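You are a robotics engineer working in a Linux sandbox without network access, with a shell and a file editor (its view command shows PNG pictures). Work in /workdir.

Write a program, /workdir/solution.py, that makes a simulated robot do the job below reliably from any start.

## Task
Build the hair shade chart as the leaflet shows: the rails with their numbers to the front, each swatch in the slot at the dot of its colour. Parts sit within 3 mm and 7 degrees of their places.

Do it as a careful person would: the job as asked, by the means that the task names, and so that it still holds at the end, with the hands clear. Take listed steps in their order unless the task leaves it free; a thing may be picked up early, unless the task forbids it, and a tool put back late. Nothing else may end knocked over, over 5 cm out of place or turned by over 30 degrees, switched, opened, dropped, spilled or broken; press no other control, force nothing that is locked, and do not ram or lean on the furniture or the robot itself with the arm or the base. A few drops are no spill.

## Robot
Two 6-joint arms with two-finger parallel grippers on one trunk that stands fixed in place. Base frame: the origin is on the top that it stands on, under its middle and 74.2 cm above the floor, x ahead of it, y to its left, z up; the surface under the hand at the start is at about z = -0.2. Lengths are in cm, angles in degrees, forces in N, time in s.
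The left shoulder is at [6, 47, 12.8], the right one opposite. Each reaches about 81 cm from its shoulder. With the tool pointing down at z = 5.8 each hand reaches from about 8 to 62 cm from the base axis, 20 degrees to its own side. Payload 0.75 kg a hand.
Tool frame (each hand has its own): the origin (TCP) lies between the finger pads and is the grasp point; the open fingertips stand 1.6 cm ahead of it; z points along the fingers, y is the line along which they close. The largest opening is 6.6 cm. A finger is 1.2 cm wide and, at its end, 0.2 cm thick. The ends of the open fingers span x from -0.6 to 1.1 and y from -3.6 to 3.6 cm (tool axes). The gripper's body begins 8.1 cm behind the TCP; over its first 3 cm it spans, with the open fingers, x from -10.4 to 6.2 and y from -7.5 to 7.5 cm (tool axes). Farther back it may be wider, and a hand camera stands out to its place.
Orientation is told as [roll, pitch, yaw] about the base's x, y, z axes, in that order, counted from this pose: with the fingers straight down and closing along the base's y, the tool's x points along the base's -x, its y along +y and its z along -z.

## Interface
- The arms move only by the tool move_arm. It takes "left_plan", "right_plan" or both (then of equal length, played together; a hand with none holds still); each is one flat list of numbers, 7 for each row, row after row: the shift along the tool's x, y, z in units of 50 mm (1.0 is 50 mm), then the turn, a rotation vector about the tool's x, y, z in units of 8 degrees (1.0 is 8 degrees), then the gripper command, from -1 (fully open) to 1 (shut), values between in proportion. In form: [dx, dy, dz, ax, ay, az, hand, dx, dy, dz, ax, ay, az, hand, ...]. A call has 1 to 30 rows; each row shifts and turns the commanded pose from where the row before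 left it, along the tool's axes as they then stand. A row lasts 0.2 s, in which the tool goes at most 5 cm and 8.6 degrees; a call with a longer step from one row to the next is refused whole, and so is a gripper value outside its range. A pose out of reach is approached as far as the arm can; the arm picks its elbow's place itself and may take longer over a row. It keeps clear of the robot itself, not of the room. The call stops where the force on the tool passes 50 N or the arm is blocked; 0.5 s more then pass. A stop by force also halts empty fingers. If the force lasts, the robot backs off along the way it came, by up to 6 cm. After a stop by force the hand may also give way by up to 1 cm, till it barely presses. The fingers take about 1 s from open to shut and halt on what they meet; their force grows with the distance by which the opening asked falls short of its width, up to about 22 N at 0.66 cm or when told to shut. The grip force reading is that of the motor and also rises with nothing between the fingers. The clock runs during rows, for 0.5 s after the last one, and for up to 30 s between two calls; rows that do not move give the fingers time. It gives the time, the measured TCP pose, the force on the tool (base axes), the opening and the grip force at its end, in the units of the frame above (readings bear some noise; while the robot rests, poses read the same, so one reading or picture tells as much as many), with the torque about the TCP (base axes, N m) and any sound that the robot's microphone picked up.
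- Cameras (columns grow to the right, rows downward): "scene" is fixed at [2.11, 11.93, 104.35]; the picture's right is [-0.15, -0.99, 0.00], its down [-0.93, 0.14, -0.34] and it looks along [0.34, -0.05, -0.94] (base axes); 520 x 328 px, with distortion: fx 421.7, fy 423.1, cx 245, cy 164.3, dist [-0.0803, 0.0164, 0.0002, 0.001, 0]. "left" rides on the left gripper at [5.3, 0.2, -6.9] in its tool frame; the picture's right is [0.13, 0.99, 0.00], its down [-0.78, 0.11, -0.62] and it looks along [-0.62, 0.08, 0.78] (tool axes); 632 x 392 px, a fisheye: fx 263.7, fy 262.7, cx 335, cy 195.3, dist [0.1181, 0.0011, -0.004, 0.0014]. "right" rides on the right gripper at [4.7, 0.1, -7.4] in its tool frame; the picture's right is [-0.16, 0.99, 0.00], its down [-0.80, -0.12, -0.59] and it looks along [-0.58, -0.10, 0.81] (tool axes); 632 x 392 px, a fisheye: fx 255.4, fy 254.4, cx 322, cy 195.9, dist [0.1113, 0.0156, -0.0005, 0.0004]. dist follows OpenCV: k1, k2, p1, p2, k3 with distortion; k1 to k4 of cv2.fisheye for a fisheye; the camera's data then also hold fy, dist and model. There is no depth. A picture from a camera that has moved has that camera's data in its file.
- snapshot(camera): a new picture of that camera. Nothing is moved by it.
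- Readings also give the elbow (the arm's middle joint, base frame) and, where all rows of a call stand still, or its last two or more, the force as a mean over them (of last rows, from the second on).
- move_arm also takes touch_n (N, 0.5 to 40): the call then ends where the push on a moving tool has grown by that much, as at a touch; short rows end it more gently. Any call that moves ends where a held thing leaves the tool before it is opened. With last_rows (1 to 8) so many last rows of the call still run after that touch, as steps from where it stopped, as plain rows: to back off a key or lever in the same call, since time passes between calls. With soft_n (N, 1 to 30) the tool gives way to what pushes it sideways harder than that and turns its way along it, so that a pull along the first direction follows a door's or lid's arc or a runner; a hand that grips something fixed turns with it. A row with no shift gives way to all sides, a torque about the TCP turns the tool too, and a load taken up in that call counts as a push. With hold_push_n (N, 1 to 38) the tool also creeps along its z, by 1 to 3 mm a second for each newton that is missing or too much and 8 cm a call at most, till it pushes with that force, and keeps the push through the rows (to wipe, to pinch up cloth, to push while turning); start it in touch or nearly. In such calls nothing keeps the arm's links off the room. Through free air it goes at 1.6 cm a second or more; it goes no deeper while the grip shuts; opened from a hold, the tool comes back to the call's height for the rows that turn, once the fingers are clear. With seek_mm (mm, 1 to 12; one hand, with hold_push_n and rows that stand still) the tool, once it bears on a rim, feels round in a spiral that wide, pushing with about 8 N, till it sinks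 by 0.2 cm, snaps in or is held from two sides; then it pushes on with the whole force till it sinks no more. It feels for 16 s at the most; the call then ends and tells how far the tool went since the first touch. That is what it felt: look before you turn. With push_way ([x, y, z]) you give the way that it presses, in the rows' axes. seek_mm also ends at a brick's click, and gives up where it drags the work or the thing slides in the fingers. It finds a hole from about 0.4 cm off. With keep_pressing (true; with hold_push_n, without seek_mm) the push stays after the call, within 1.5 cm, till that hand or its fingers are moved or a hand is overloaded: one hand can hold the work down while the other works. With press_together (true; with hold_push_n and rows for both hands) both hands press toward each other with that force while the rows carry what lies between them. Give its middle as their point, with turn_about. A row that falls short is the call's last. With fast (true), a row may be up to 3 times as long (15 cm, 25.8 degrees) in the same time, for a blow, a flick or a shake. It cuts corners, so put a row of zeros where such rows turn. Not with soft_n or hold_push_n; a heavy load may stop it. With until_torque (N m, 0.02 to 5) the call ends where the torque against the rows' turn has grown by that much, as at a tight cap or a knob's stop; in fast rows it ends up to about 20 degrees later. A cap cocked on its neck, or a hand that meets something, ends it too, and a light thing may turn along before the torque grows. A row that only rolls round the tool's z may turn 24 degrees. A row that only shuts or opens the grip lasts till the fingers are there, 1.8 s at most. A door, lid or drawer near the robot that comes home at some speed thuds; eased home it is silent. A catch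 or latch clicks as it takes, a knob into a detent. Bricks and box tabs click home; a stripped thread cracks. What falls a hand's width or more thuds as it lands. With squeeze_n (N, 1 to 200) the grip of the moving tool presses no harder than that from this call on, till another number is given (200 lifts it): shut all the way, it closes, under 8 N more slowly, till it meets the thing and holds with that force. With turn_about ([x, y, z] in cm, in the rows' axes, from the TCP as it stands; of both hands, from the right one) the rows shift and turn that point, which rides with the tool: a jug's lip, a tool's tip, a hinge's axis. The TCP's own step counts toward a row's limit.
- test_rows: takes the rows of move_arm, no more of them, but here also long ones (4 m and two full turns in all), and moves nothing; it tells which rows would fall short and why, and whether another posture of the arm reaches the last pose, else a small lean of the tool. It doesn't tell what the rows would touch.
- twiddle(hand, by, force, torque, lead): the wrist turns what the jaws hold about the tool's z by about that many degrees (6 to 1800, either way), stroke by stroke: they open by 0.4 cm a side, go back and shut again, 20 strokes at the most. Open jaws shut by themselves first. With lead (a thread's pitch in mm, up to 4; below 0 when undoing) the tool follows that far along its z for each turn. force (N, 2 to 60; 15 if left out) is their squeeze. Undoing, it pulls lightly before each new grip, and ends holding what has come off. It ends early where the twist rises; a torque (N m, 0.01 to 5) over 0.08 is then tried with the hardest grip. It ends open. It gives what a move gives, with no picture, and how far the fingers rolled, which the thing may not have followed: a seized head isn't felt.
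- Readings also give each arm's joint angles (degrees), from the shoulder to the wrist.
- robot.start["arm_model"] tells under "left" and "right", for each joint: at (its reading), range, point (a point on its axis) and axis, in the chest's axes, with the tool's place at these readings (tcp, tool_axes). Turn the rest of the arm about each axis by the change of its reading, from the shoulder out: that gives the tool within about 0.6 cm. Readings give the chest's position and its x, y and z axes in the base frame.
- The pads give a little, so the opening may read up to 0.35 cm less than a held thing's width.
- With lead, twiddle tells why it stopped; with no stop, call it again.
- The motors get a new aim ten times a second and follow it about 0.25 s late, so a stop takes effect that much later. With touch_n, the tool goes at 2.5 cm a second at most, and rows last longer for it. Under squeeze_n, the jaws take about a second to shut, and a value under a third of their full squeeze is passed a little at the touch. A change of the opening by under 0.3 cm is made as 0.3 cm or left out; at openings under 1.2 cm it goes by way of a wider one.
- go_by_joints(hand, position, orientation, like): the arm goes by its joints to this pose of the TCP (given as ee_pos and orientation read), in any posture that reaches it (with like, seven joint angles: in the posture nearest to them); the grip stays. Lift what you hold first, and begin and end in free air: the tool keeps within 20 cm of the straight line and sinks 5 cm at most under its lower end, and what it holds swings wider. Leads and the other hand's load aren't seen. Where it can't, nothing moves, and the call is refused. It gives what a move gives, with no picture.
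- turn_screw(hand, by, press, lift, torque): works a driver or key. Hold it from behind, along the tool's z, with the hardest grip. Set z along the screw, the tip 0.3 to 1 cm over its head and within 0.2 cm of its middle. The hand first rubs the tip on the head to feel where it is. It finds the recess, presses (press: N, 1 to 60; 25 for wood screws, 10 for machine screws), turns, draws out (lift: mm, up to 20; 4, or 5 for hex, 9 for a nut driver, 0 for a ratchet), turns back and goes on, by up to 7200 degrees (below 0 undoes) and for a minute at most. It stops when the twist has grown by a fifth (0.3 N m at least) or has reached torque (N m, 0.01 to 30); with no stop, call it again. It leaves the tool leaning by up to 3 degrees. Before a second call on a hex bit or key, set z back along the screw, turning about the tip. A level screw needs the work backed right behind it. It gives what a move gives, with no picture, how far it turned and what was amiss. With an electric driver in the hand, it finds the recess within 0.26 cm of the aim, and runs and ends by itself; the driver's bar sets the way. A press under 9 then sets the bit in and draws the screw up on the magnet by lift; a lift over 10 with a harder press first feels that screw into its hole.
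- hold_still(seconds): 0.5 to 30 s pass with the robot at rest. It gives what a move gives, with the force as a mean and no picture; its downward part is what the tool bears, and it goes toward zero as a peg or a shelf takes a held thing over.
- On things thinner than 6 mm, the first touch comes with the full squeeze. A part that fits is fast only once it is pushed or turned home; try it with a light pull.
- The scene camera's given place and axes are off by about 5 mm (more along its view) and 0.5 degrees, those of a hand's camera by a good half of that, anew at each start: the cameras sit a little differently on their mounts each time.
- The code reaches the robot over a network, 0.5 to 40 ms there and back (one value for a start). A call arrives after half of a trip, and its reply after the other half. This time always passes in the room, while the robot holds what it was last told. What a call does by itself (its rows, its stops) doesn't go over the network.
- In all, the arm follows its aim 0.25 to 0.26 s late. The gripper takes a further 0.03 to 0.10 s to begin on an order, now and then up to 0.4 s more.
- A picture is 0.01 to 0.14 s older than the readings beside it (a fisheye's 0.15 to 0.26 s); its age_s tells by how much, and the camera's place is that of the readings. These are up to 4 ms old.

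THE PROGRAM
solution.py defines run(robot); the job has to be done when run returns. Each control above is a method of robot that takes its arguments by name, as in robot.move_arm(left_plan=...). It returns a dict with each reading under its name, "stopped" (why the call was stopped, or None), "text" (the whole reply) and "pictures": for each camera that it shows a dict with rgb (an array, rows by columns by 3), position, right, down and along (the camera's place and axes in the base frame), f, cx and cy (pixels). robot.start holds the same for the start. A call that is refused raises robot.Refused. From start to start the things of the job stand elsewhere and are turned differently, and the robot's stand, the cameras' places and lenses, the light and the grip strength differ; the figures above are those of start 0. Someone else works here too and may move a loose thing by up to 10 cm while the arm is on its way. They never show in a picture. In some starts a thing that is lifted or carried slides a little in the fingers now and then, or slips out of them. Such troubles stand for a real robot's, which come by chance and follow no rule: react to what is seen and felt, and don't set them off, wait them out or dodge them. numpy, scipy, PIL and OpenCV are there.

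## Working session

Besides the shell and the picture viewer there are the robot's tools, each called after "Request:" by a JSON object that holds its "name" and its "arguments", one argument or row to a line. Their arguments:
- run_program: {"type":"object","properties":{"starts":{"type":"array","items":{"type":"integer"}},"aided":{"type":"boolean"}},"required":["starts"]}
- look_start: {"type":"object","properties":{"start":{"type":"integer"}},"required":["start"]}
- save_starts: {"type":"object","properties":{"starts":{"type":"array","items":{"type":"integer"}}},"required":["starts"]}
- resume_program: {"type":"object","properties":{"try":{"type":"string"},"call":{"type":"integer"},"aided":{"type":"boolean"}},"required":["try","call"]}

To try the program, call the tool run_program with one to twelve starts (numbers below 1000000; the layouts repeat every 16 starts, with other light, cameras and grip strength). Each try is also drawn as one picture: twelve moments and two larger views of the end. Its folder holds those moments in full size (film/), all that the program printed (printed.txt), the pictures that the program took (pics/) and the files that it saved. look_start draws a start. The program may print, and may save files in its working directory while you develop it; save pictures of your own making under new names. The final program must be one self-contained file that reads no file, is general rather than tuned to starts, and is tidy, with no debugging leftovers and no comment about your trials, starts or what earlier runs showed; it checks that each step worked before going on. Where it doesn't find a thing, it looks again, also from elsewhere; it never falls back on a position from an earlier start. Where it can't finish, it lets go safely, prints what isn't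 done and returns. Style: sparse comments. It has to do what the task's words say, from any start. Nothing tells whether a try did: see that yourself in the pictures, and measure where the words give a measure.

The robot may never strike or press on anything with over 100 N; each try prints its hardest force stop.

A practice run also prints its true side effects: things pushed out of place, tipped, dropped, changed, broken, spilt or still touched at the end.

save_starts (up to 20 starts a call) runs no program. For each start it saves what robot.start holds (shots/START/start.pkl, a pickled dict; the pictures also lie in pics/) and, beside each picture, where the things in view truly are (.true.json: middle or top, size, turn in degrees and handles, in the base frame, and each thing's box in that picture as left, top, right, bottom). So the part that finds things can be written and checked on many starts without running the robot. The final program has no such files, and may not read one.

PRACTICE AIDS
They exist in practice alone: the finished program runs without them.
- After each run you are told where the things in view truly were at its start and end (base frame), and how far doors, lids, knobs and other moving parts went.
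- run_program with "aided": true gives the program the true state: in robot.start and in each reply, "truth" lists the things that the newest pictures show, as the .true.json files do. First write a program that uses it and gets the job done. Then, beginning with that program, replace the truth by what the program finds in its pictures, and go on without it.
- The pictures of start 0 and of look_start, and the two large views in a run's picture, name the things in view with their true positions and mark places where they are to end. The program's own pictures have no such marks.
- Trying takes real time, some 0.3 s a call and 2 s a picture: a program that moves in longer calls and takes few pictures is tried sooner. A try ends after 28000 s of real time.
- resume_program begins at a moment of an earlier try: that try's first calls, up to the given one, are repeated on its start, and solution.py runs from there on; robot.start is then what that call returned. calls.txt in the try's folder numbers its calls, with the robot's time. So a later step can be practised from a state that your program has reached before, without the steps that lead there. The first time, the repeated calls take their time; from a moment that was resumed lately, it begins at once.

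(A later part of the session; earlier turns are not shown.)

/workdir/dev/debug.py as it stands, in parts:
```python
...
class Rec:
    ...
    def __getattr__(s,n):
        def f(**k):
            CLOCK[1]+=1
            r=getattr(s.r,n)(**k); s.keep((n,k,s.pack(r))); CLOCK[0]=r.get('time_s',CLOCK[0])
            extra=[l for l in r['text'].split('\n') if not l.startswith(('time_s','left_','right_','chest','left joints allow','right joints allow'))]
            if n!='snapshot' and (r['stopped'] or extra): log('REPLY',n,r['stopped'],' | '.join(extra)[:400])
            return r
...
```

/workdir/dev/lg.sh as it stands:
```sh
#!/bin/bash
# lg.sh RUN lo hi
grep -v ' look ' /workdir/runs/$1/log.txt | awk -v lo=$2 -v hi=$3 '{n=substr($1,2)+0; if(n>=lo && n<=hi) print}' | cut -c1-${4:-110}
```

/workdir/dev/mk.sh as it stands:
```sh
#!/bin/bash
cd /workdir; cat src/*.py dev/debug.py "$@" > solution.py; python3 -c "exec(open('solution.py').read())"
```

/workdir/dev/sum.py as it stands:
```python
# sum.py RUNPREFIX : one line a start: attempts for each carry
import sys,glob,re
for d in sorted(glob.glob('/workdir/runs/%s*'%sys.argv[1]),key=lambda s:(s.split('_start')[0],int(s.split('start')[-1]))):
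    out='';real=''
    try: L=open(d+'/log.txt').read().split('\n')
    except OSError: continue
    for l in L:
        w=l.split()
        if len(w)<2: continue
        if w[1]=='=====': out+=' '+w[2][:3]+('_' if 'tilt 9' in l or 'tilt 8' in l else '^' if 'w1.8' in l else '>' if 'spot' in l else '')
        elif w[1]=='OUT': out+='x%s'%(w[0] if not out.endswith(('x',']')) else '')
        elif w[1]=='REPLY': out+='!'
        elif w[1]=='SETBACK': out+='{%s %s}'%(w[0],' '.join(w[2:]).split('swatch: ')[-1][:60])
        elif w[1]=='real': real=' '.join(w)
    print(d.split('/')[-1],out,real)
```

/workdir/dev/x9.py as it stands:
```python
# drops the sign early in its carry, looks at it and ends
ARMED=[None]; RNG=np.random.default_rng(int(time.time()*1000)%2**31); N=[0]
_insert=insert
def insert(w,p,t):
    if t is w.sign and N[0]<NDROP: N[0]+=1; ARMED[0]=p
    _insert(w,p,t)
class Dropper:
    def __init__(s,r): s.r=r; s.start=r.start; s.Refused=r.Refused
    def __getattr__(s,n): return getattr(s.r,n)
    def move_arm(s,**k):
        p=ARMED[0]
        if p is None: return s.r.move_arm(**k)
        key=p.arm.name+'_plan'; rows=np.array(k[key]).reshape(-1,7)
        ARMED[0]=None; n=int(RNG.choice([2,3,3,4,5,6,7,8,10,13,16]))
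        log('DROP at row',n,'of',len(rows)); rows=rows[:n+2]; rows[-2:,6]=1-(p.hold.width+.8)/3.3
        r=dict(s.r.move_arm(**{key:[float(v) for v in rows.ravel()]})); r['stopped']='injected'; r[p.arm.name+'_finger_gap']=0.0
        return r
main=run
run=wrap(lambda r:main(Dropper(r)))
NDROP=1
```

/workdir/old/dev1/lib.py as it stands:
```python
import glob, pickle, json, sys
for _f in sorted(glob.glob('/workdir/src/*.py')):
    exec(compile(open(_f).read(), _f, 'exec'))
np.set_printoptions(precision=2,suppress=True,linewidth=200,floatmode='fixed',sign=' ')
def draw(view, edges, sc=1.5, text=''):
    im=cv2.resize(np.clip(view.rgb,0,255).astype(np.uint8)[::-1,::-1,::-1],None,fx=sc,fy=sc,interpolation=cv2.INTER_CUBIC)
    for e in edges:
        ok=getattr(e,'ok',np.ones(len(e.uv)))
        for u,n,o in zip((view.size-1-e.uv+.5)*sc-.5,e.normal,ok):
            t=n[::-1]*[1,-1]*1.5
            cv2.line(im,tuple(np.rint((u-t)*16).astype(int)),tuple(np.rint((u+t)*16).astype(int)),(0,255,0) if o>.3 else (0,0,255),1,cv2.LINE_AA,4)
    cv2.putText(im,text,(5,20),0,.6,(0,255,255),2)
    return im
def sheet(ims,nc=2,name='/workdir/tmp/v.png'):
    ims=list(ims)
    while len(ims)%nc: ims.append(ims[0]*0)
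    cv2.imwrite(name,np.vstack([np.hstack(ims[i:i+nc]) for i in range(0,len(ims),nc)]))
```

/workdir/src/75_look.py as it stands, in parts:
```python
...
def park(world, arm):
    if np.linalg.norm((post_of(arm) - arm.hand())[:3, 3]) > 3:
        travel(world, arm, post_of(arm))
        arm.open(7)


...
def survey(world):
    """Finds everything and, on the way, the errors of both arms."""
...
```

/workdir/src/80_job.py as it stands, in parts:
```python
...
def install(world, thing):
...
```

```bash
cd /workdir && python3 dev/sum.py 031; grep -h REPLY runs/031_start16*/log.txt | cut -c1-420
```

```text
031_start160  hea nat{[79] natural rail: the natural rail is not where it was} nat war coo tea> tea!{[193] injected} tea_ tea> tea blu> blu pur> pur!{[338] injected} pur^ pur gre{[402] injected} gre_ gre^!{[457] the robot is in its own way} gre gre ora> ora red> red yel pin crex[646]x bla> bla bro gol bei whix[783] [810] real 2461 cpu 200 mb 561
031_start161  hea nat war coo tea> tea!{[164] injected} tea blu> blu{[232] injected} blu_{[253] the fingers missed it} blu_{[273] the fingers missed it} blu_!!!{[296] stopped in row 1 (left hand): the force on the tool passed i} blu_!!!!!!!!!!!! blu^!!!!!!!!!!!!!!!!!!!!!!!! blu!!!!!!!!!!!!!!! pur>!!!!!!!!!!!!!! pur!!!!!!!!!!!!x[407]!!!!!! gre!!!!!!!!!!!!!!! gre!!!!!!!!!!!! ora>!!!!!!!!!!! ora!!!!!!!!!!!!!!! red>!!!!!!!!!!!!! red!!!!!!!!!!!!!! yel!!!!!!!!!!!{[553] injected}!!!!!!! yel_!!!!!!!!!!!! yel^!!!!!!!!!!!!!!!!!! yel!!!!!!{[613] the robot is in its own way} yel!!!!!!!!!!!!!!!!!! pin!!!!!!!!!!!!!! cre!!!!!!!!!!!! bla!!!!!!!!!!!x[693]!!!!!!! bro!!!!!!!!!!!!!!!! gol!!!!!!!!!!!!!! bei!!!!!!!!!!!!! whi!!!!!!!!!!!!!!!!!!!!!! [803] real 2523 cpu 188 mb 541
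031_start162  heax[54] nat war coo pur> pur{[184] injected} pur blu tea> tea gre!{[295] injected} gre_ gre> gre gre red ora!{[423] injected} ora>!{[453] the robot is in its own way} ora{[462] the orange swatch is not where it was} ora^ ora yel pinx[555] cre bla bro gol bei whi [706] real 2299 cpu 154 mb 610
031_start163  hea nat war coo pur!{[144] injected} pur blu tea gre{[227] injected} gre_ gre^ gre gre red ora{[353] injected} ora yel pin cre bla bro gol bei whi [555] real 1721 cpu 131 mb 584
031_start164  hea nat war coo pur blu tea{[185] injected} tea_ tea^ tea gre{[273] injected} gre gre{[325] injected} gre_ gre> gre red ora yel pin cre bla bro gol bei whi [609] real 1868 cpu 150 mb 620
031_start165  hea nat war coox[125] blu> blu pur> pur tea{[236] injected} tea_ tea_ tea^ tea gre gre{[359] injected} grex[385] red> red ora{[451] injected} ora_ ora^ ora yel pin crex[583] bla bro gol bei whi [708] real 2265 cpu 149 mb 565
[191] REPLY move_arm None heard: thud
[336] REPLY move_arm None heard: thud
[448] REPLY move_arm None left hand out of reach, approached as far as the arm can: row 1 (row 1: the arm would meet the robot's body; short by 0.1 cm and 4.0 degrees)
[162] REPLY move_arm None heard: thud
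[294] REPLY move_arm stopped in row 1 (left hand): the force on the tool passed its limit at 50 N (the readings are from after the stop); the commanded pose is now the measured one stops so far: 1, the hardest at 50 N | stopped in row 1 (left hand): the force on the tool passed its limit at 50 N (the readings are from after the stop); the commanded pose is now the measured one
[295] REPLY move_arm None stops so far: 1, the hardest at 50 N
[296] REPLY move_arm None stops so far: 1, the hardest at 50 N
[297] REPLY move_arm None stops so far: 1, the hardest at 50 N
[299] REPLY move_arm None stops so far: 1, the hardest at 50 N
[300] REPLY move_arm None stops so far: 1, the hardest at 50 N
[301] REPLY move_arm None stops so far: 1, the hardest at 50 N
[302] REPLY move_arm None stops so far: 1, the hardest at 50 N
[304] REPLY move_arm None stops so far: 1, the hardest at 50 N
[306] REPLY move_arm None stops so far: 1, the hardest at 50 N
[307] REPLY move_arm None stops so far: 1, the hardest at 50 N
[309] REPLY move_arm None stops so far: 1, the hardest at 50 N
[310] REPLY move_arm None stops so far: 1, the hardest at 50 N
[311] REPLY move_arm None stops so far: 1, the hardest at 50 N
[312] REPLY move_arm None stops so far: 1, the hardest at 50 N
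[315] REPLY move_arm None stops so far: 1, the hardest at 50 N
[316] REPLY move_arm None stops so far: 1, the hardest at 50 N
[317] REPLY move_arm None stops so far: 1, the hardest at 50 N
[318] REPLY move_arm None stops so far: 1, the hardest at 50 N
[319] REPLY move_arm None stops so far: 1, the hardest at 50 N
[321] REPLY move_arm None stops so far: 1, the hardest at 50 N
[322] REPLY move_arm None stops so far: 1, the hardest at 50 N
[323] REPLY move_arm None stops so far: 1, the hardest at 50 N
[324] REPLY move_arm None stops so far: 1, the hardest at 50 N
[326] REPLY move_arm None stops so far: 1, the hardest at 50 N
[328] REPLY move_arm None stops so far: 1, the hardest at 50 N
[329] REPLY move_arm None stops so far: 1, the hardest at 50 N
[330] REPLY move_arm None stops so far: 1, the hardest at 50 N
[332] REPLY move_arm None stops so far: 1, the hardest at 50 N
[333] REPLY move_arm None stops so far: 1, the hardest at 50 N
[334] REPLY move_arm None stops so far: 1, the hardest at 50 N
[335] REPLY move_arm None stops so far: 1, the hardest at 50 N
[338] REPLY move_arm None stops so far: 1, the hardest at 50 N
[339] REPLY move_arm None stops so far: 1, the hardest at 50 N
[340] REPLY move_arm None stops so far: 1, the hardest at 50 N
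[342] REPLY move_arm None stops so far: 1, the hardest at 50 N
[344] REPLY move_arm None stops so far: 1, the hardest at 50 N
[346] REPLY move_arm None stops so far: 1, the hardest at 50 N
[348] REPLY move_arm None stops so far: 1, the hardest at 50 N
[350] REPLY move_arm None stops so far: 1, the hardest at 50 N
[351] REPLY move_arm None stops so far: 1, the hardest at 50 N
[352] REPLY move_arm None stops so far: 1, the hardest at 50 N
[353] REPLY move_arm None stops so far: 1, the hardest at 50 N
[355] REPLY move_arm None stops so far: 1, the hardest at 50 N
[356] REPLY move_arm None stops so far: 1, the hardest at 50 N
[357] REPLY move_arm None stops so far: 1, the hardest at 50 N
[358] REPLY move_arm None stops so far: 1, the hardest at 50 N
[360] REPLY move_arm None stops so far: 1, the hardest at 50 N
[362] REPLY move_arm None stops so far: 1, the hardest at 50 N
[364] REPLY move_arm None stops so far: 1, the hardest at 50 N
[365] REPLY move_arm None stops so far: 1, the hardest at 50 N
[366] REPLY move_arm None stops so far: 1, the hardest at 50 N
[368] REPLY move_arm None stops so far: 1, the hardest at 50 N
[369] REPLY move_arm None stops so far: 1, the hardest at 50 N
[372] REPLY move_arm None stops so far: 1, the hardest at 50 N
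[373] REPLY move_arm None stops so far: 1, the hardest at 50 N
[374] REPLY move_arm None stops so far: 1, the hardest at 50 N
[376] REPLY move_arm None stops so far: 1, the hardest at 50 N
[377] REPLY move_arm None stops so far: 1, the hardest at 50 N
[378] REPLY move_arm None stops so far: 1, the hardest at 50 N
[379] REPLY move_arm None stops so far: 1, the hardest at 50 N
[381] REPLY move_arm None stops so far: 1, the hardest at 50 N
[383] REPLY move_arm None stops so far: 1, the hardest at 50 N
[385] REPLY move_arm None stops so far: 1, the hardest at 50 N
[386] REPLY move_arm None stops so far: 1, the hardest at 50 N
[387] REPLY move_arm None stops so far: 1, the hardest at 50 N
[388] REPLY move_arm None stops so far: 1, the hardest at 50 N
[389] REPLY move_arm None stops so far: 1, the hardest at 50 N
[392] REPLY move_arm None stops so far: 1, the hardest at 50 N
[393] REPLY move_arm None stops so far: 1, the hardest at 50 N
[394] REPLY move_arm None stops so far: 1, the hardest at 50 N
[395] REPLY move_arm None stops so far: 1, the hardest at 50 N
[397] REPLY move_arm None stops so far: 1, the hardest at 50 N
[398] REPLY move_arm None stops so far: 1, the hardest at 50 N
[399] REPLY move_arm None stops so far: 1, the hardest at 50 N
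[400] REPLY move_arm None stops so far: 1, the hardest at 50 N
[402] REPLY move_arm None stops so far: 1, the hardest at 50 N
[404] REPLY move_arm None stops so far: 1, the hardest at 50 N
[406] REPLY move_arm None stops so far: 1, the hardest at 50 N
[407] REPLY move_arm None stops so far: 1, the hardest at 50 N
[408] REPLY move_arm None stops so far: 1, the hardest at 50 N
[411] REPLY move_arm None stops so far: 1, the hardest at 50 N
[412] REPLY move_arm None stops so far: 1, the hardest at 50 N
[413] REPLY move_arm None stops so far: 1, the hardest at 50 N
[416] REPLY move_arm None stops so far: 1, the hardest at 50 N
[417] REPLY move_arm None stops so far: 1, the hardest at 50 N
[420] REPLY move_arm None stops so far: 1, the hardest at 50 N
[421] REPLY move_arm None stops so far: 1, the hardest at 50 N
[422] REPLY move_arm None stops so far: 1, the hardest at 50 N
[424] REPLY move_arm None stops so far: 1, the hardest at 50 N
[425] REPLY move_arm None stops so far: 1, the hardest at 50 N
[426] REPLY move_arm None stops so far: 1, the hardest at 50 N
[427] REPLY move_arm None stops so far: 1, the hardest at 50 N
[429] REPLY move_arm None stops so far: 1, the hardest at 50 N
[431] REPLY move_arm None stops so far: 1, the hardest at 50 N
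[433] REPLY move_arm None stops so far: 1, the hardest at 50 N
[434] REPLY move_arm None stops so far: 1, the hardest at 50 N
[435] REPLY move_arm None stops so far: 1, the hardest at 50 N
[436] REPLY move_arm None stops so far: 1, the hardest at 50 N
[438] REPLY move_arm None stops so far: 1, the hardest at 50 N
[439] REPLY move_arm None stops so far: 1, the hardest at 50 N
[442] REPLY move_arm None stops so far: 1, the hardest at 50 N
[444] REPLY move_arm None stops so far: 1, the hardest at 50 N
[445] REPLY move_arm None stops so far: 1, the hardest at 50 N
[446] REPLY move_arm None stops so far: 1, the hardest at 50 N
[447] REPLY move_arm None stops so far: 1, the hardest at 50 N
[449] REPLY move_arm None stops so far: 1, the hardest at 50 N
[451] REPLY move_arm None stops so far: 1, the hardest at 50 N
[453] REPLY move_arm None stops so far: 1, the hardest at 50 N
[454] REPLY move_arm None stops so far: 1, the hardest at 50 N
[455] REPLY move_arm None stops so far: 1, the hardest at 50 N
[457] REPLY move_arm None stops so far: 1, the hardest at 50 N
[458] REPLY move_arm None stops so far: 1, the hardest at 50 N
[461] REPLY move_arm None stops so far: 1, the hardest at 50 N
[463] REPLY move_arm None stops so far: 1, the hardest at 50 N
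[464] REPLY move_arm None stops so far: 1, the hardest at 50 N
[465] REPLY move_arm None stops so far: 1, the hardest at 50 N
[466] REPLY move_arm None stops so far: 1, the hardest at 50 N
[468] REPLY move_arm None stops so far: 1, the hardest at 50 N
[470] REPLY move_arm None stops so far: 1, the hardest at 50 N
[472] REPLY move_arm None stops so far: 1, the hardest at 50 N
[473] REPLY move_arm None stops so far: 1, the hardest at 50 N
[474] REPLY move_arm None stops so far: 1, the hardest at 50 N
[475] REPLY move_arm None stops so far: 1, the hardest at 50 N
[478] REPLY move_arm None stops so far: 1, the hardest at 50 N
[479] REPLY move_arm None stops so far: 1, the hardest at 50 N
[480] REPLY move_arm None stops so far: 1, the hardest at 50 N
[481] REPLY move_arm None stops so far: 1, the hardest at 50 N
[483] REPLY move_arm None stops so far: 1, the hardest at 50 N
[484] REPLY move_arm None stops so far: 1, the hardest at 50 N
[485] REPLY move_arm None stops so far: 1, the hardest at 50 N
[486] REPLY move_arm None stops so far: 1, the hardest at 50 N
[488] REPLY move_arm None stops so far: 1, the hardest at 50 N
[490] REPLY move_arm None stops so far: 1, the hardest at 50 N
[492] REPLY move_arm None stops so far: 1, the hardest at 50 N
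[493] REPLY move_arm None stops so far: 1, the hardest at 50 N
[494] REPLY move_arm None stops so far: 1, the hardest at 50 N
[496] REPLY move_arm None stops so far: 1, the hardest at 50 N
[497] REPLY move_arm None stops so far: 1, the hardest at 50 N
[500] REPLY move_arm None stops so far: 1, the hardest at 50 N
[501] REPLY move_arm None stops so far: 1, the hardest at 50 N
[502] REPLY move_arm None stops so far: 1, the hardest at 50 N
[504] REPLY move_arm None stops so far: 1, the hardest at 50 N
[505] REPLY move_arm None stops so far: 1, the hardest at 50 N
[506] REPLY move_arm None stops so far: 1, the hardest at 50 N
[507] REPLY move_arm None stops so far: 1, the hardest at 50 N
[509] REPLY move_arm None stops so far: 1, the hardest at 50 N
[511] REPLY move_arm None stops so far: 1, the hardest at 50 N
[513] REPLY move_arm None stops so far: 1, the hardest at 50 N
[514] REPLY move_arm None stops so far: 1, the hardest at 50 N
[515] REPLY move_arm None stops so far: 1, the hardest at 50 N
[516] REPLY move_arm None stops so far: 1, the hardest at 50 N
[519] REPLY move_arm None stops so far: 1, the hardest at 50 N
[520] REPLY move_arm None stops so far: 1, the hardest at 50 N
[521] REPLY move_arm None stops so far: 1, the hardest at 50 N
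[523] REPLY move_arm None stops so far: 1, the hardest at 50 N
[524] REPLY move_arm None stops so far: 1, the hardest at 50 N
[525] REPLY move_arm None stops so far: 1, the hardest at 50 N
[526] REPLY move_arm None stops so far: 1, the hardest at 50 N
[528] REPLY move_arm None stops so far: 1, the hardest at 50 N
[530] REPLY move_arm None stops so far: 1, the hardest at 50 N
[532] REPLY move_arm None stops so far: 1, the hardest at 50 N
[533] REPLY move_arm None stops so far: 1, the hardest at 50 N
[534] REPLY move_arm None stops so far: 1, the hardest at 50 N
[536] REPLY move_arm None stops so far: 1, the hardest at 50 N
[537] REPLY move_arm None stops so far: 1, the hardest at 50 N
[540] REPLY move_arm None stops so far: 1, the hardest at 50 N
[541] REPLY move_arm None stops so far: 1, the hardest at 50 N
[542] REPLY move_arm None stops so far: 1, the hardest at 50 N
[544] REPLY move_arm None stops so far: 1, the hardest at 50 N
[545] REPLY move_arm None stops so far: 1, the hardest at 50 N
[546] REPLY move_arm None stops so far: 1, the hardest at 50 N
[547] REPLY move_arm None stops so far: 1, the hardest at 50 N
[549] REPLY move_arm None stops so far: 1, the hardest at 50 N
[551] REPLY move_arm None stops so far: 1, the hardest at 50 N
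[552] REPLY move_arm None stops so far: 1, the hardest at 50 N
[553] REPLY move_arm None stops so far: 1, the hardest at 50 N
[554] REPLY move_arm None stops so far: 1, the hardest at 50 N
[555] REPLY move_arm None stops so far: 1, the hardest at 50 N
[556] REPLY move_arm None stops so far: 1, the hardest at 50 N
[558] REPLY move_arm None stops so far: 1, the hardest at 50 N
[560] REPLY move_arm None stops so far: 1, the hardest at 50 N
[562] REPLY move_arm None stops so far: 1, the hardest at 50 N
[564] REPLY move_arm None stops so far: 1, the hardest at 50 N
[566] REPLY move_arm None stops so far: 1, the hardest at 50 N
[568] REPLY move_arm None stops so far: 1, the hardest at 50 N
[569] REPLY move_arm None stops so far: 1, the hardest at 50 N
[570] REPLY move_arm None stops so far: 1, the hardest at 50 N
[571] REPLY move_arm None stops so far: 1, the hardest at 50 N
[573] REPLY move_arm None stops so far: 1, the hardest at 50 N
[575] REPLY move_arm None stops so far: 1, the hardest at 50 N
[576] REPLY move_arm None stops so far: 1, the hardest at 50 N
[578] REPLY move_arm None stops so far: 1, the hardest at 50 N
[579] REPLY move_arm None stops so far: 1, the hardest at 50 N
[580] REPLY move_arm None stops so far: 1, the hardest at 50 N
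[581] REPLY move_arm None stops so far: 1, the hardest at 50 N
[584] REPLY move_arm None stops so far: 1, the hardest at 50 N
[585] REPLY move_arm None stops so far: 1, the hardest at 50 N
[586] REPLY move_arm None stops so far: 1, the hardest at 50 N
[587] REPLY move_arm None stops so far: 1, the hardest at 50 N
[588] REPLY move_arm None stops so far: 1, the hardest at 50 N
[590] REPLY move_arm None stops so far: 1, the hardest at 50 N
[591] REPLY move_arm None stops so far: 1, the hardest at 50 N
[592] REPLY move_arm None stops so far: 1, the hardest at 50 N
[593] REPLY move_arm None stops so far: 1, the hardest at 50 N
[595] REPLY move_arm None stops so far: 1, the hardest at 50 N
[597] REPLY move_arm None stops so far: 1, the hardest at 50 N
[598] REPLY move_arm None stops so far: 1, the hardest at 50 N
[599] REPLY move_arm None stops so far: 1, the hardest at 50 N
[600] REPLY move_arm None stops so far: 1, the hardest at 50 N
[602] REPLY move_arm None stops so far: 1, the hardest at 50 N
[603] REPLY move_arm None stops so far: 1, the hardest at 50 N
[604] REPLY move_arm None stops so far: 1, the hardest at 50 N
[605] REPLY move_arm None stops so far: 1, the hardest at 50 N
[608] REPLY move_arm None stops so far: 1, the hardest at 50 N
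[609] REPLY move_arm None stops so far: 1, the hardest at 50 N
[610] REPLY move_arm None left hand out of reach, approached as far as the arm can: row 18 (row 18: the arm would meet the robot's body; short by 0.2 cm and 3.0 degrees) | stops so far: 1, the hardest at 50 N
[611] REPLY move_arm None stops so far: 1, the hardest at 50 N
[612] REPLY move_arm None stops so far: 1, the hardest at 50 N
[613] REPLY move_arm None stops so far: 1, the hardest at 50 N
[614] REPLY move_arm None stops so far: 1, the hardest at 50 N
[615] REPLY move_arm None stops so far: 1, the hardest at 50 N
[616] REPLY move_arm None stops so far: 1, the hardest at 50 N
[618] REPLY move_arm None stops so far: 1, the hardest at 50 N
[619] REPLY move_arm None stops so far: 1, the hardest at 50 N
[620] REPLY move_arm None stops so far: 1, the hardest at 50 N
[621] REPLY move_arm None stops so far: 1, the hardest at 50 N
[623] REPLY move_arm None stops so far: 1, the hardest at 50 N
[625] REPLY move_arm None stops so far: 1, the hardest at 50 N
[627] REPLY move_arm None stops so far: 1, the hardest at 50 N
[628] REPLY move_arm None stops so far: 1, the hardest at 50 N
[629] REPLY move_arm None stops so far: 1, the hardest at 50 N
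[630] REPLY move_arm None stops so far: 1, the hardest at 50 N
[631] REPLY move_arm None stops so far: 1, the hardest at 50 N
[632] REPLY move_arm None stops so far: 1, the hardest at 50 N
[633] REPLY move_arm None stops so far: 1, the hardest at 50 N
[635] REPLY move_arm None stops so far: 1, the hardest at 50 N
[636] REPLY move_arm None stops so far: 1, the hardest at 50 N
[639] REPLY move_arm None stops so far: 1, the hardest at 50 N
[640] REPLY move_arm None stops so far: 1, the hardest at 50 N
[641] REPLY move_arm None stops so far: 1, the hardest at 50 N
[643] REPLY move_arm None stops so far: 1, the hardest at 50 N
[644] REPLY move_arm None stops so far: 1, the hardest at 50 N
[645] REPLY move_arm None stops so far: 1, the hardest at 50 N
[646] REPLY move_arm None stops so far: 1, the hardest at 50 N
[648] REPLY move_arm None stops so far: 1, the hardest at 50 N
[650] REPLY move_arm None stops so far: 1, the hardest at 50 N
[652] REPLY move_arm None stops so far: 1, the hardest at 50 N
[653] REPLY move_arm None stops so far: 1, the hardest at 50 N
[654] REPLY move_arm None stops so far: 1, the hardest at 50 N
[656] REPLY move_arm None stops so far: 1, the hardest at 50 N
[657] REPLY move_arm None stops so far: 1, the hardest at 50 N
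[660] REPLY move_arm None stops so far: 1, the hardest at 50 N
[662] REPLY move_arm None stops so far: 1, the hardest at 50 N
[663] REPLY move_arm None stops so far: 1, the hardest at 50 N
[664] REPLY move_arm None stops so far: 1, the hardest at 50 N
[665] REPLY move_arm None stops so far: 1, the hardest at 50 N
[667] REPLY move_arm None stops so far: 1, the hardest at 50 N
[669] REPLY move_arm None stops so far: 1, the hardest at 50 N
[671] REPLY move_arm None stops so far: 1, the hardest at 50 N
[672] REPLY move_arm None stops so far: 1, the hardest at 50 N
[673] REPLY move_arm None stops so far: 1, the hardest at 50 N
[675] REPLY move_arm None stops so far: 1, the hardest at 50 N
[676] REPLY move_arm None stops so far: 1, the hardest at 50 N
[679] REPLY move_arm None stops so far: 1, the hardest at 50 N
[681] REPLY move_arm None stops so far: 1, the hardest at 50 N
[682] REPLY move_arm None stops so far: 1, the hardest at 50 N
[683] REPLY move_arm None stops so far: 1, the hardest at 50 N
[684] REPLY move_arm None stops so far: 1, the hardest at 50 N
[686] REPLY move_arm None stops so far: 1, the hardest at 50 N
[688] REPLY move_arm None stops so far: 1, the hardest at 50 N
[689] REPLY move_arm None stops so far: 1, the hardest at 50 N
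[691] REPLY move_arm None stops so far: 1, the hardest at 50 N
[692] REPLY move_arm None stops so far: 1, the hardest at 50 N
[693] REPLY move_arm None stops so far: 1, the hardest at 50 N
[694] REPLY move_arm None stops so far: 1, the hardest at 50 N
[697] REPLY move_arm None stops so far: 1, the hardest at 50 N
[698] REPLY move_arm None stops so far: 1, the hardest at 50 N
[699] REPLY move_arm None stops so far: 1, the hardest at 50 N
[700] REPLY move_arm None stops so far: 1, the hardest at 50 N
[703] REPLY move_arm None stops so far: 1, the hardest at 50 N
[704] REPLY move_arm None stops so far: 1, the hardest at 50 N
[707] REPLY move_arm None stops so far: 1, the hardest at 50 N
[708] REPLY move_arm None stops so far: 1, the hardest at 50 N
[710] REPLY move_arm None stops so far: 1, the hardest at 50 N
[711] REPLY move_arm None stops so far: 1, the hardest at 50 N
[712] REPLY move_arm None stops so far: 1, the hardest at 50 N
[713] REPLY move_arm None stops so far: 1, the hardest at 50 N
[715] REPLY move_arm None stops so far: 1, the hardest at 50 N
[717] REPLY move_arm None stops so far: 1, the hardest at 50 N
[718] REPLY move_arm None stops so far: 1, the hardest at 50 N
[720] REPLY move_arm None stops so far: 1, the hardest at 50 N
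[721] REPLY move_arm None stops so far: 1, the hardest at 50 N
[722] REPLY move_arm None stops so far: 1, the hardest at 50 N
[723] REPLY move_arm None stops so far: 1, the hardest at 50 N
[724] REPLY move_arm None stops so far: 1, the hardest at 50 N
[726] REPLY move_arm None stops so far: 1, the hardest at 50 N
[727] REPLY move_arm None stops so far: 1, the hardest at 50 N
[730] REPLY move_arm None stops so far: 1, the hardest at 50 N
[731] REPLY move_arm None stops so far: 1, the hardest at 50 N
[733] REPLY move_arm None stops so far: 1, the hardest at 50 N
[734] REPLY move_arm None stops so far: 1, the hardest at 50 N
[735] REPLY move_arm None stops so far: 1, the hardest at 50 N
[736] REPLY move_arm None stops so far: 1, the hardest at 50 N
[738] REPLY move_arm None stops so far: 1, the hardest at 50 N
[740] REPLY move_arm None stops so far: 1, the hardest at 50 N
[742] REPLY move_arm None stops so far: 1, the hardest at 50 N
[743] REPLY move_arm None stops so far: 1, the hardest at 50 N
[744] REPLY move_arm None stops so far: 1, the hardest at 50 N
[745] REPLY move_arm None stops so far: 1, the hardest at 50 N
[747] REPLY move_arm None stops so far: 1, the hardest at 50 N
[748] REPLY move_arm None stops so far: 1, the hardest at 50 N
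[751] REPLY move_arm None stops so far: 1, the hardest at 50 N
[753] REPLY move_arm None stops so far: 1, the hardest at 50 N
[754] REPLY move_arm None stops so far: 1, the hardest at 50 N
[755] REPLY move_arm None stops so far: 1, the hardest at 50 N
[756] REPLY move_arm None stops so far: 1, the hardest at 50 N
[758] REPLY move_arm None stops so far: 1, the hardest at 50 N
[760] REPLY move_arm None stops so far: 1, the hardest at 50 N
[762] REPLY move_arm None stops so far: 1, the hardest at 50 N
[763] REPLY move_arm None stops so far: 1, the hardest at 50 N
[764] REPLY move_arm None stops so far: 1, the hardest at 50 N
[765] REPLY move_arm None stops so far: 1, the hardest at 50 N
[767] REPLY move_arm None stops so far: 1, the hardest at 50 N
[768] REPLY move_arm None stops so far: 1, the hardest at 50 N
[771] REPLY move_arm None stops so far: 1, the hardest at 50 N
[773] REPLY move_arm None stops so far: 1, the hardest at 50 N
[774] REPLY move_arm None stops so far: 1, the hardest at 50 N
[775] REPLY move_arm None stops so far: 1, the hardest at 50 N
[776] REPLY move_arm None stops so far: 1, the hardest at 50 N
[778] REPLY move_arm None stops so far: 1, the hardest at 50 N
[780] REPLY move_arm None stops so far: 1, the hardest at 50 N
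[782] REPLY move_arm None stops so far: 1, the hardest at 50 N
[783] REPLY move_arm None stops so far: 1, the hardest at 50 N
[784] REPLY move_arm None stops so far: 1, the hardest at 50 N
[786] REPLY move_arm None stops so far: 1, the hardest at 50 N
[787] REPLY move_arm None stops so far: 1, the hardest at 50 N
[790] REPLY move_arm None stops so far: 1, the hardest at 50 N
[791] REPLY move_arm None stops so far: 1, the hardest at 50 N
[792] REPLY move_arm None stops so far: 1, the hardest at 50 N
[794] REPLY move_arm None stops so far: 1, the hardest at 50 N
[795] REPLY move_arm None stops so far: 1, the hardest at 50 N
[797] REPLY move_arm None stops so far: 1, the hardest at 50 N
[798] REPLY move_arm None stops so far: 1, the hardest at 50 N
[800] REPLY move_arm None stops so far: 1, the hardest at 50 N
[801] REPLY move_arm None stops so far: 1, the hardest at 50 N
[802] REPLY move_arm None stops so far: 1, the hardest at 50 N
[293] REPLY move_arm None heard: thud
[423] REPLY move_arm None heard: thud
[451] REPLY move_arm None right hand out of reach, approached as far as the arm can: row 3 (row 3: the arm would meet the robot's body; short by 0.5 cm and 0.0 degrees)
[142] REPLY move_arm None heard: thud
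```

```bash
cd /workdir && sed -i "s/'right joints allow'))\]/'right joints allow','stops so far'))]/" dev/debug.py && sed -i '/REPLY move_arm None stops so far/d' runs/0*/log.txt; grep "would meet" runs/0[123]*/log.txt | sed 's/out of reach, approached as far as the arm can//' | awk -F: '{c[$1]++; if(c[$1]<=2) print}' | cut -c1-200 | head -30; echo; bash dev/lg.sh 031_start160 440 460 130; echo; bash dev/lg.sh 031_start161 604 614 130; echo; bash dev/lg.sh 031_start162 440 456 130
```

```text
runs/029_start160/log.txt:[582] REPLY move_arm None right hand : row 3 (row 3: the arm would meet the robot's body; short by 1.6 cm and 0.0 degrees)
runs/029_start160/log.txt:[584] REPLY move_arm None right hand : row 4 (row 4: the arm would meet the robot's body; short by 0.7 cm and 0.0 degrees)
runs/029_start161/log.txt:[220] REPLY move_arm None right hand : row 4 (row 4: the arm would meet the robot's body; short by 0.3 cm and 0.0 degrees)
runs/029_start163/log.txt:[554] REPLY move_arm None right hand : row 7 (row 7: the arm would meet the robot's body; short by 2.3 cm and 0.0 degrees)
runs/029_start165/log.txt:[484] REPLY move_arm None left hand : row 1 (row 1: the arm would meet the robot's body; short by 0.6 cm and 0.0 degrees)
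runs/029_start165/log.txt:[487] REPLY move_arm None left hand : row 1 (row 1: the arm would meet the robot's body; short by 1.1 cm and 1.0 degrees)
runs/031_start160/log.txt:[448] REPLY move_arm None left hand : row 1 (row 1: the arm would meet the robot's body; short by 0.1 cm and 4.0 degrees)
runs/031_start161/log.txt:[610] REPLY move_arm None left hand : row 18 (row 18: the arm would meet the robot's body; short by 0.2 cm and 3.0 degrees) | stops so far: 1, the hardest at 50 N
runs/031_start162/log.txt:[451] REPLY move_arm None right hand : row 3 (row 3: the arm would meet the robot's body; short by 0.5 cm and 0.0 degrees)

[440]   go [-0.10  0.02  0.00] [0.4, 2.1, 0.9]
[441]   go [ 0.06  0.02  0.23] [-0.7, 2.7, 2.5]
[444]   go [ 0.08  0.04 -0.19] [-0.8, -0.6, -2.5]
[445] watch 1.89 0.71 [ 0.01  0.10 -0.25  1.33  1.11 -1.34]
[448] REPLY move_arm None left hand out of reach, approached as far as the arm can: row 1 (row 1: the arm would meet the robot's b
[449]   go [-0.15  0.29 -0.28] [-0.2, 0.3, -2.8]
[451] watch 1.87 0.70 [ 0.01  0.11 -0.24  1.23  0.98 -1.25]
[452]   go [ 0.01  0.12 -0.15] [-0.3, -0.7, 1.0]
[453]   go [ 0.16  0.02  0.10] [-2.1, 1.9, 4.3]
[455]   go [ 0.17 -0.02  0.06] [0.7, 1.6, 0.2]
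[457] placed green AWAY 0.64 [ 0.13  0.03  0.02  0.21 -0.29 -0.77] alt 0.40 [-0.01  0.02  0.33] st [ 0.01 -0.04 -0.01]
[457] SETBACK green swatch: the robot is in its own way
[457] SEARCH green swatch [-11.37  16.03]

[605]   go [-0.05 -0.06  0.03] [0.9, -2.2, -1.4]
[607] placed yellow AWAY 0.56 [-0.01  0.04  0.05  0.49 -0.76 -0.59] alt 0.46 [ 0.17 -0.07 -0.40] st [ 0.20 -0.07  0.80]
[607] ===== yellow swatch left c-0.3 [0.0, 0.0, 2.1] w1.2 sp1.0 lean 10 cam 1 roll 3 
[610] REPLY move_arm None left hand out of reach, approached as far as the arm can: row 18 (row 18: the arm would meet the robot's
[613]   go [-0.17  0.23 -0.38] [-0.5, -0.2, -1.7]
[613] SETBACK yellow swatch: the robot is in its own way
[613] ===== yellow swatch left c0.3 [0.0, 0.0, 4.6] w1.2 sp1.0 lean 10 cam 1 roll 0 

[440]   go [-0.01  0.07  0.59] [0.4, 0.3, 13.8]
[443]   go [-0.04 -0.07 -0.74] [0.6, 0.2, -1.9]
[444] watch 2.26 0.63 [-0.30 -0.25 -0.91 -2.62  6.83 -4.12]
[447] watch 2.26 0.55 [-0.29 -0.23 -0.97 -3.51  6.08 -3.95]
[448]   go [-0.03 -0.43  0.27] [0.0, 1.7, 0.9]
[449]   go [-0.19 -0.64  0.11] [0.0, 3.5, 3.7]
[451] REPLY move_arm None right hand out of reach, approached as far as the arm can: row 3 (row 3: the arm would meet the robot's 
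[453]   go [-0.25  0.20 -0.80] [0.5, -0.7, -1.9]
[453] SETBACK orange swatch: the robot is in its own way
[453] ===== orange swatch left c-0.9 [0.0, 0.0, 2.1] w1.2 sp1.0 lean 10 cam 1 roll 0 
```

```bash
cd /workdir && cat dev/lib.py; bash dev/lg.sh 031_start161 232 312 130 | grep -v ' go '
```

```text
import glob, pickle, json, sys
for _f in sorted(glob.glob('/workdir/src/*.py'))+['/workdir/dev/debug.py']:
    exec(compile(open(_f).read(), _f, 'exec'))
OUT[0]='/workdir/tmp/out'; os.makedirs(OUT[0],exist_ok=True); LOGF[0]=sys.stdout
time.sleep=lambda s:None
def unpack(r):
    d=dict(r); d['pictures']={k:{**v,'rgb':cv2.imdecode(v['rgb'],1)} for k,v in r['pictures'].items()}; return d
def read_tape(run):
    f=open(f'/workdir/runs/{run}/tape.pkl','rb'); out=[]
    try:
        while True: out.append(pickle.load(f))
    except Exception: return out[0] if isinstance(out[0],list) else out
class Replay:
    class Refused(Exception): pass
    def __init__(s,run): s.tape=read_tape(run); s.start=unpack(s.tape[0][2]); s.i=0; s.last=s.start
    def __getattr__(s,n):
        def f(**k):
            while s.i+1<len(s.tape) and s.tape[s.i+1][0]!='snapshot': s.i+=1; s.last=s.tape[s.i][2]
            if n!='snapshot': return s.last
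            s.i+=1; CLOCK[1]=s.i; return unpack(s.tape[s.i][2])
        return f
def sheet(ims,nc=2,name='/workdir/tmp/v.png'):
    ims=list(ims)
    while len(ims)%nc: ims.append(ims[0]*0)
    cv2.imwrite(name,np.vstack([np.hstack(ims[i:i+nc]) for i in range(0,len(ims),nc)]))
import io
RUNS=['008_start0','008_start1','008_start2','008_start3','008_start8','009_start5','009_start7','009_start12','009_start15']
def truths(rep):
    d={}
    for n,k,r in rep.tape:
        t=r.get('truth')
        if t is None: continue
        yield n,t
def moves(run,name):
    """(call, kind, nrows, cmd joints, read joints, rotated?, force) for each move of an arm."""
    rep=Replay(run); ch=Chain(rep.start,name); aim=None; out=[]
    for i,(n,k,r) in enumerate(rep.tape):
        if n=='go_by_joints' and k['hand']==name: aim=read_pose(k['position'],k['orientation']); rows=np.ones((1,7))
        elif n=='move_arm' and name+'_plan' in k and aim is not None:
            rows=np.array(k[name+'_plan']).reshape(-1,7)
            for x in rows: aim=aim@from_twist(np.r_[x[:3]*5,x[3:6]*8*DEG])
        else: continue
        T=read_pose(r[name+'_ee_pos'],r[name+'_orientation'])
        if r['stopped']: aim=None; continue
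        out.append((i,len(rows),ch.inverse(aim)/DEG,ch.inverse(T)/DEG,bool(np.abs(rows[:,3:6]).max()>0),np.array(r[name+'_wrist_force'])))
    return out
def at_call(run,ck,n):
    """World from checkpoint ck, with the replay set so that the next snapshot is call n."""
    rep=Replay(run); w=load(World(rep),'/workdir/runs/%s/w%d.pkl'%(run,ck))
    for nme,k,r in rep.tape[ck+1:n]:
        for a in w.arms:
            if a.name+'_plan' in k: a.note(r)
    rep.i=n-1
    return w
class Done(Exception): pass
def swatch_views(run):
    global find
    keep=find; got=[]
    def f(w,kind,views,lo,hi):
        if kind[0].shape is SWATCH: got.extend([views,lo,hi]); raise Done
        return True
    find=f; old=LOGF[0]; LOGF[0]=io.StringIO(); w=World(Replay(run))
    try: survey(w)
    except Done: pass
    find=keep; LOGF[0]=old
    return w,*got
[232] SETBACK blue swatch: injected
[232] SEARCH blue swatch [-10.91  -1.57]
[245] FOUND [ -8.41  -3.92   0.61  78.36  58.14 -64.77]
[245] ===== blue swatch right c6.6 [0.0, 0.0, 5.5] w2.5 sp1.3 lean 0 cam -1 roll 0 spot [-9.38  0.12  0.62] tilt 90
[253] SETBACK blue swatch: the fingers missed it
[253] SEARCH blue swatch [-8.45 -3.89]
[265] FOUND [ -8.54  -3.79   0.65  74.79  65.00 -66.62]
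[265] ===== blue swatch right c15.8 [0.0, 0.0, 5.5] w2.5 sp1.3 lean 0 cam -1 roll 0 spot [-9.38  0.12  0.62] tilt 90
[273] SETBACK blue swatch: the fingers missed it
[273] SEARCH blue swatch [-8.54 -3.77]
[285] FOUND [ -8.45  -3.55   0.93  80.30  67.29 -61.72]
[285] ===== blue swatch left c8.6 [-0.0, 0.0, 1.5] w1.8 sp1.3 lean -14 cam -1 roll 0 spot [-9.38  0.12  0.62] tilt 90
[294] REPLY move_arm stopped in row 1 (left hand): the force on the tool passed its limit at 50 N (the readings are from after the
[296] SETBACK blue swatch: stopped in row 1 (left hand): the force on the tool passed its limit at 50 N (the readings are from aft
[296] ===== blue swatch left c20.6 [0.0, 0.0, 1.5] w1.8 sp1.3 lean 0 cam -1 roll 0 spot [-8.50 -2.00  0.62] tilt 90
[305] watch 1.78 0.91 [ 0.06  0.03 -0.15  3.03  4.19 -0.13]
[308] watch 1.78 0.79 [ 0.07  0.04 -0.13  2.97  4.77 -0.06]
```

```bash
cd /workdir && cp -r src old/src_031 && cat tmp/x.py; cat > tmp/x.py <<'E'
def build(world):
    survey(world)
    install(world, world.sign)
    for arm in world.arms: park(world, arm)
undone=lambda w:[] if w.sign.mounted else ['sign']
E
bash dev/mk.sh dev/x9.py tmp/x.py
```

```text
class End(BaseException): pass
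_find=find
def find(w,kind,views,lo,hi,ground=None):
    if ground: save(w,'w%d.pkl'%CLOCK[1]); raise End
    return _find(w,kind,views,lo,hi,ground)
_run=run
def run(r):
    with suppress(End): _run(r)
```

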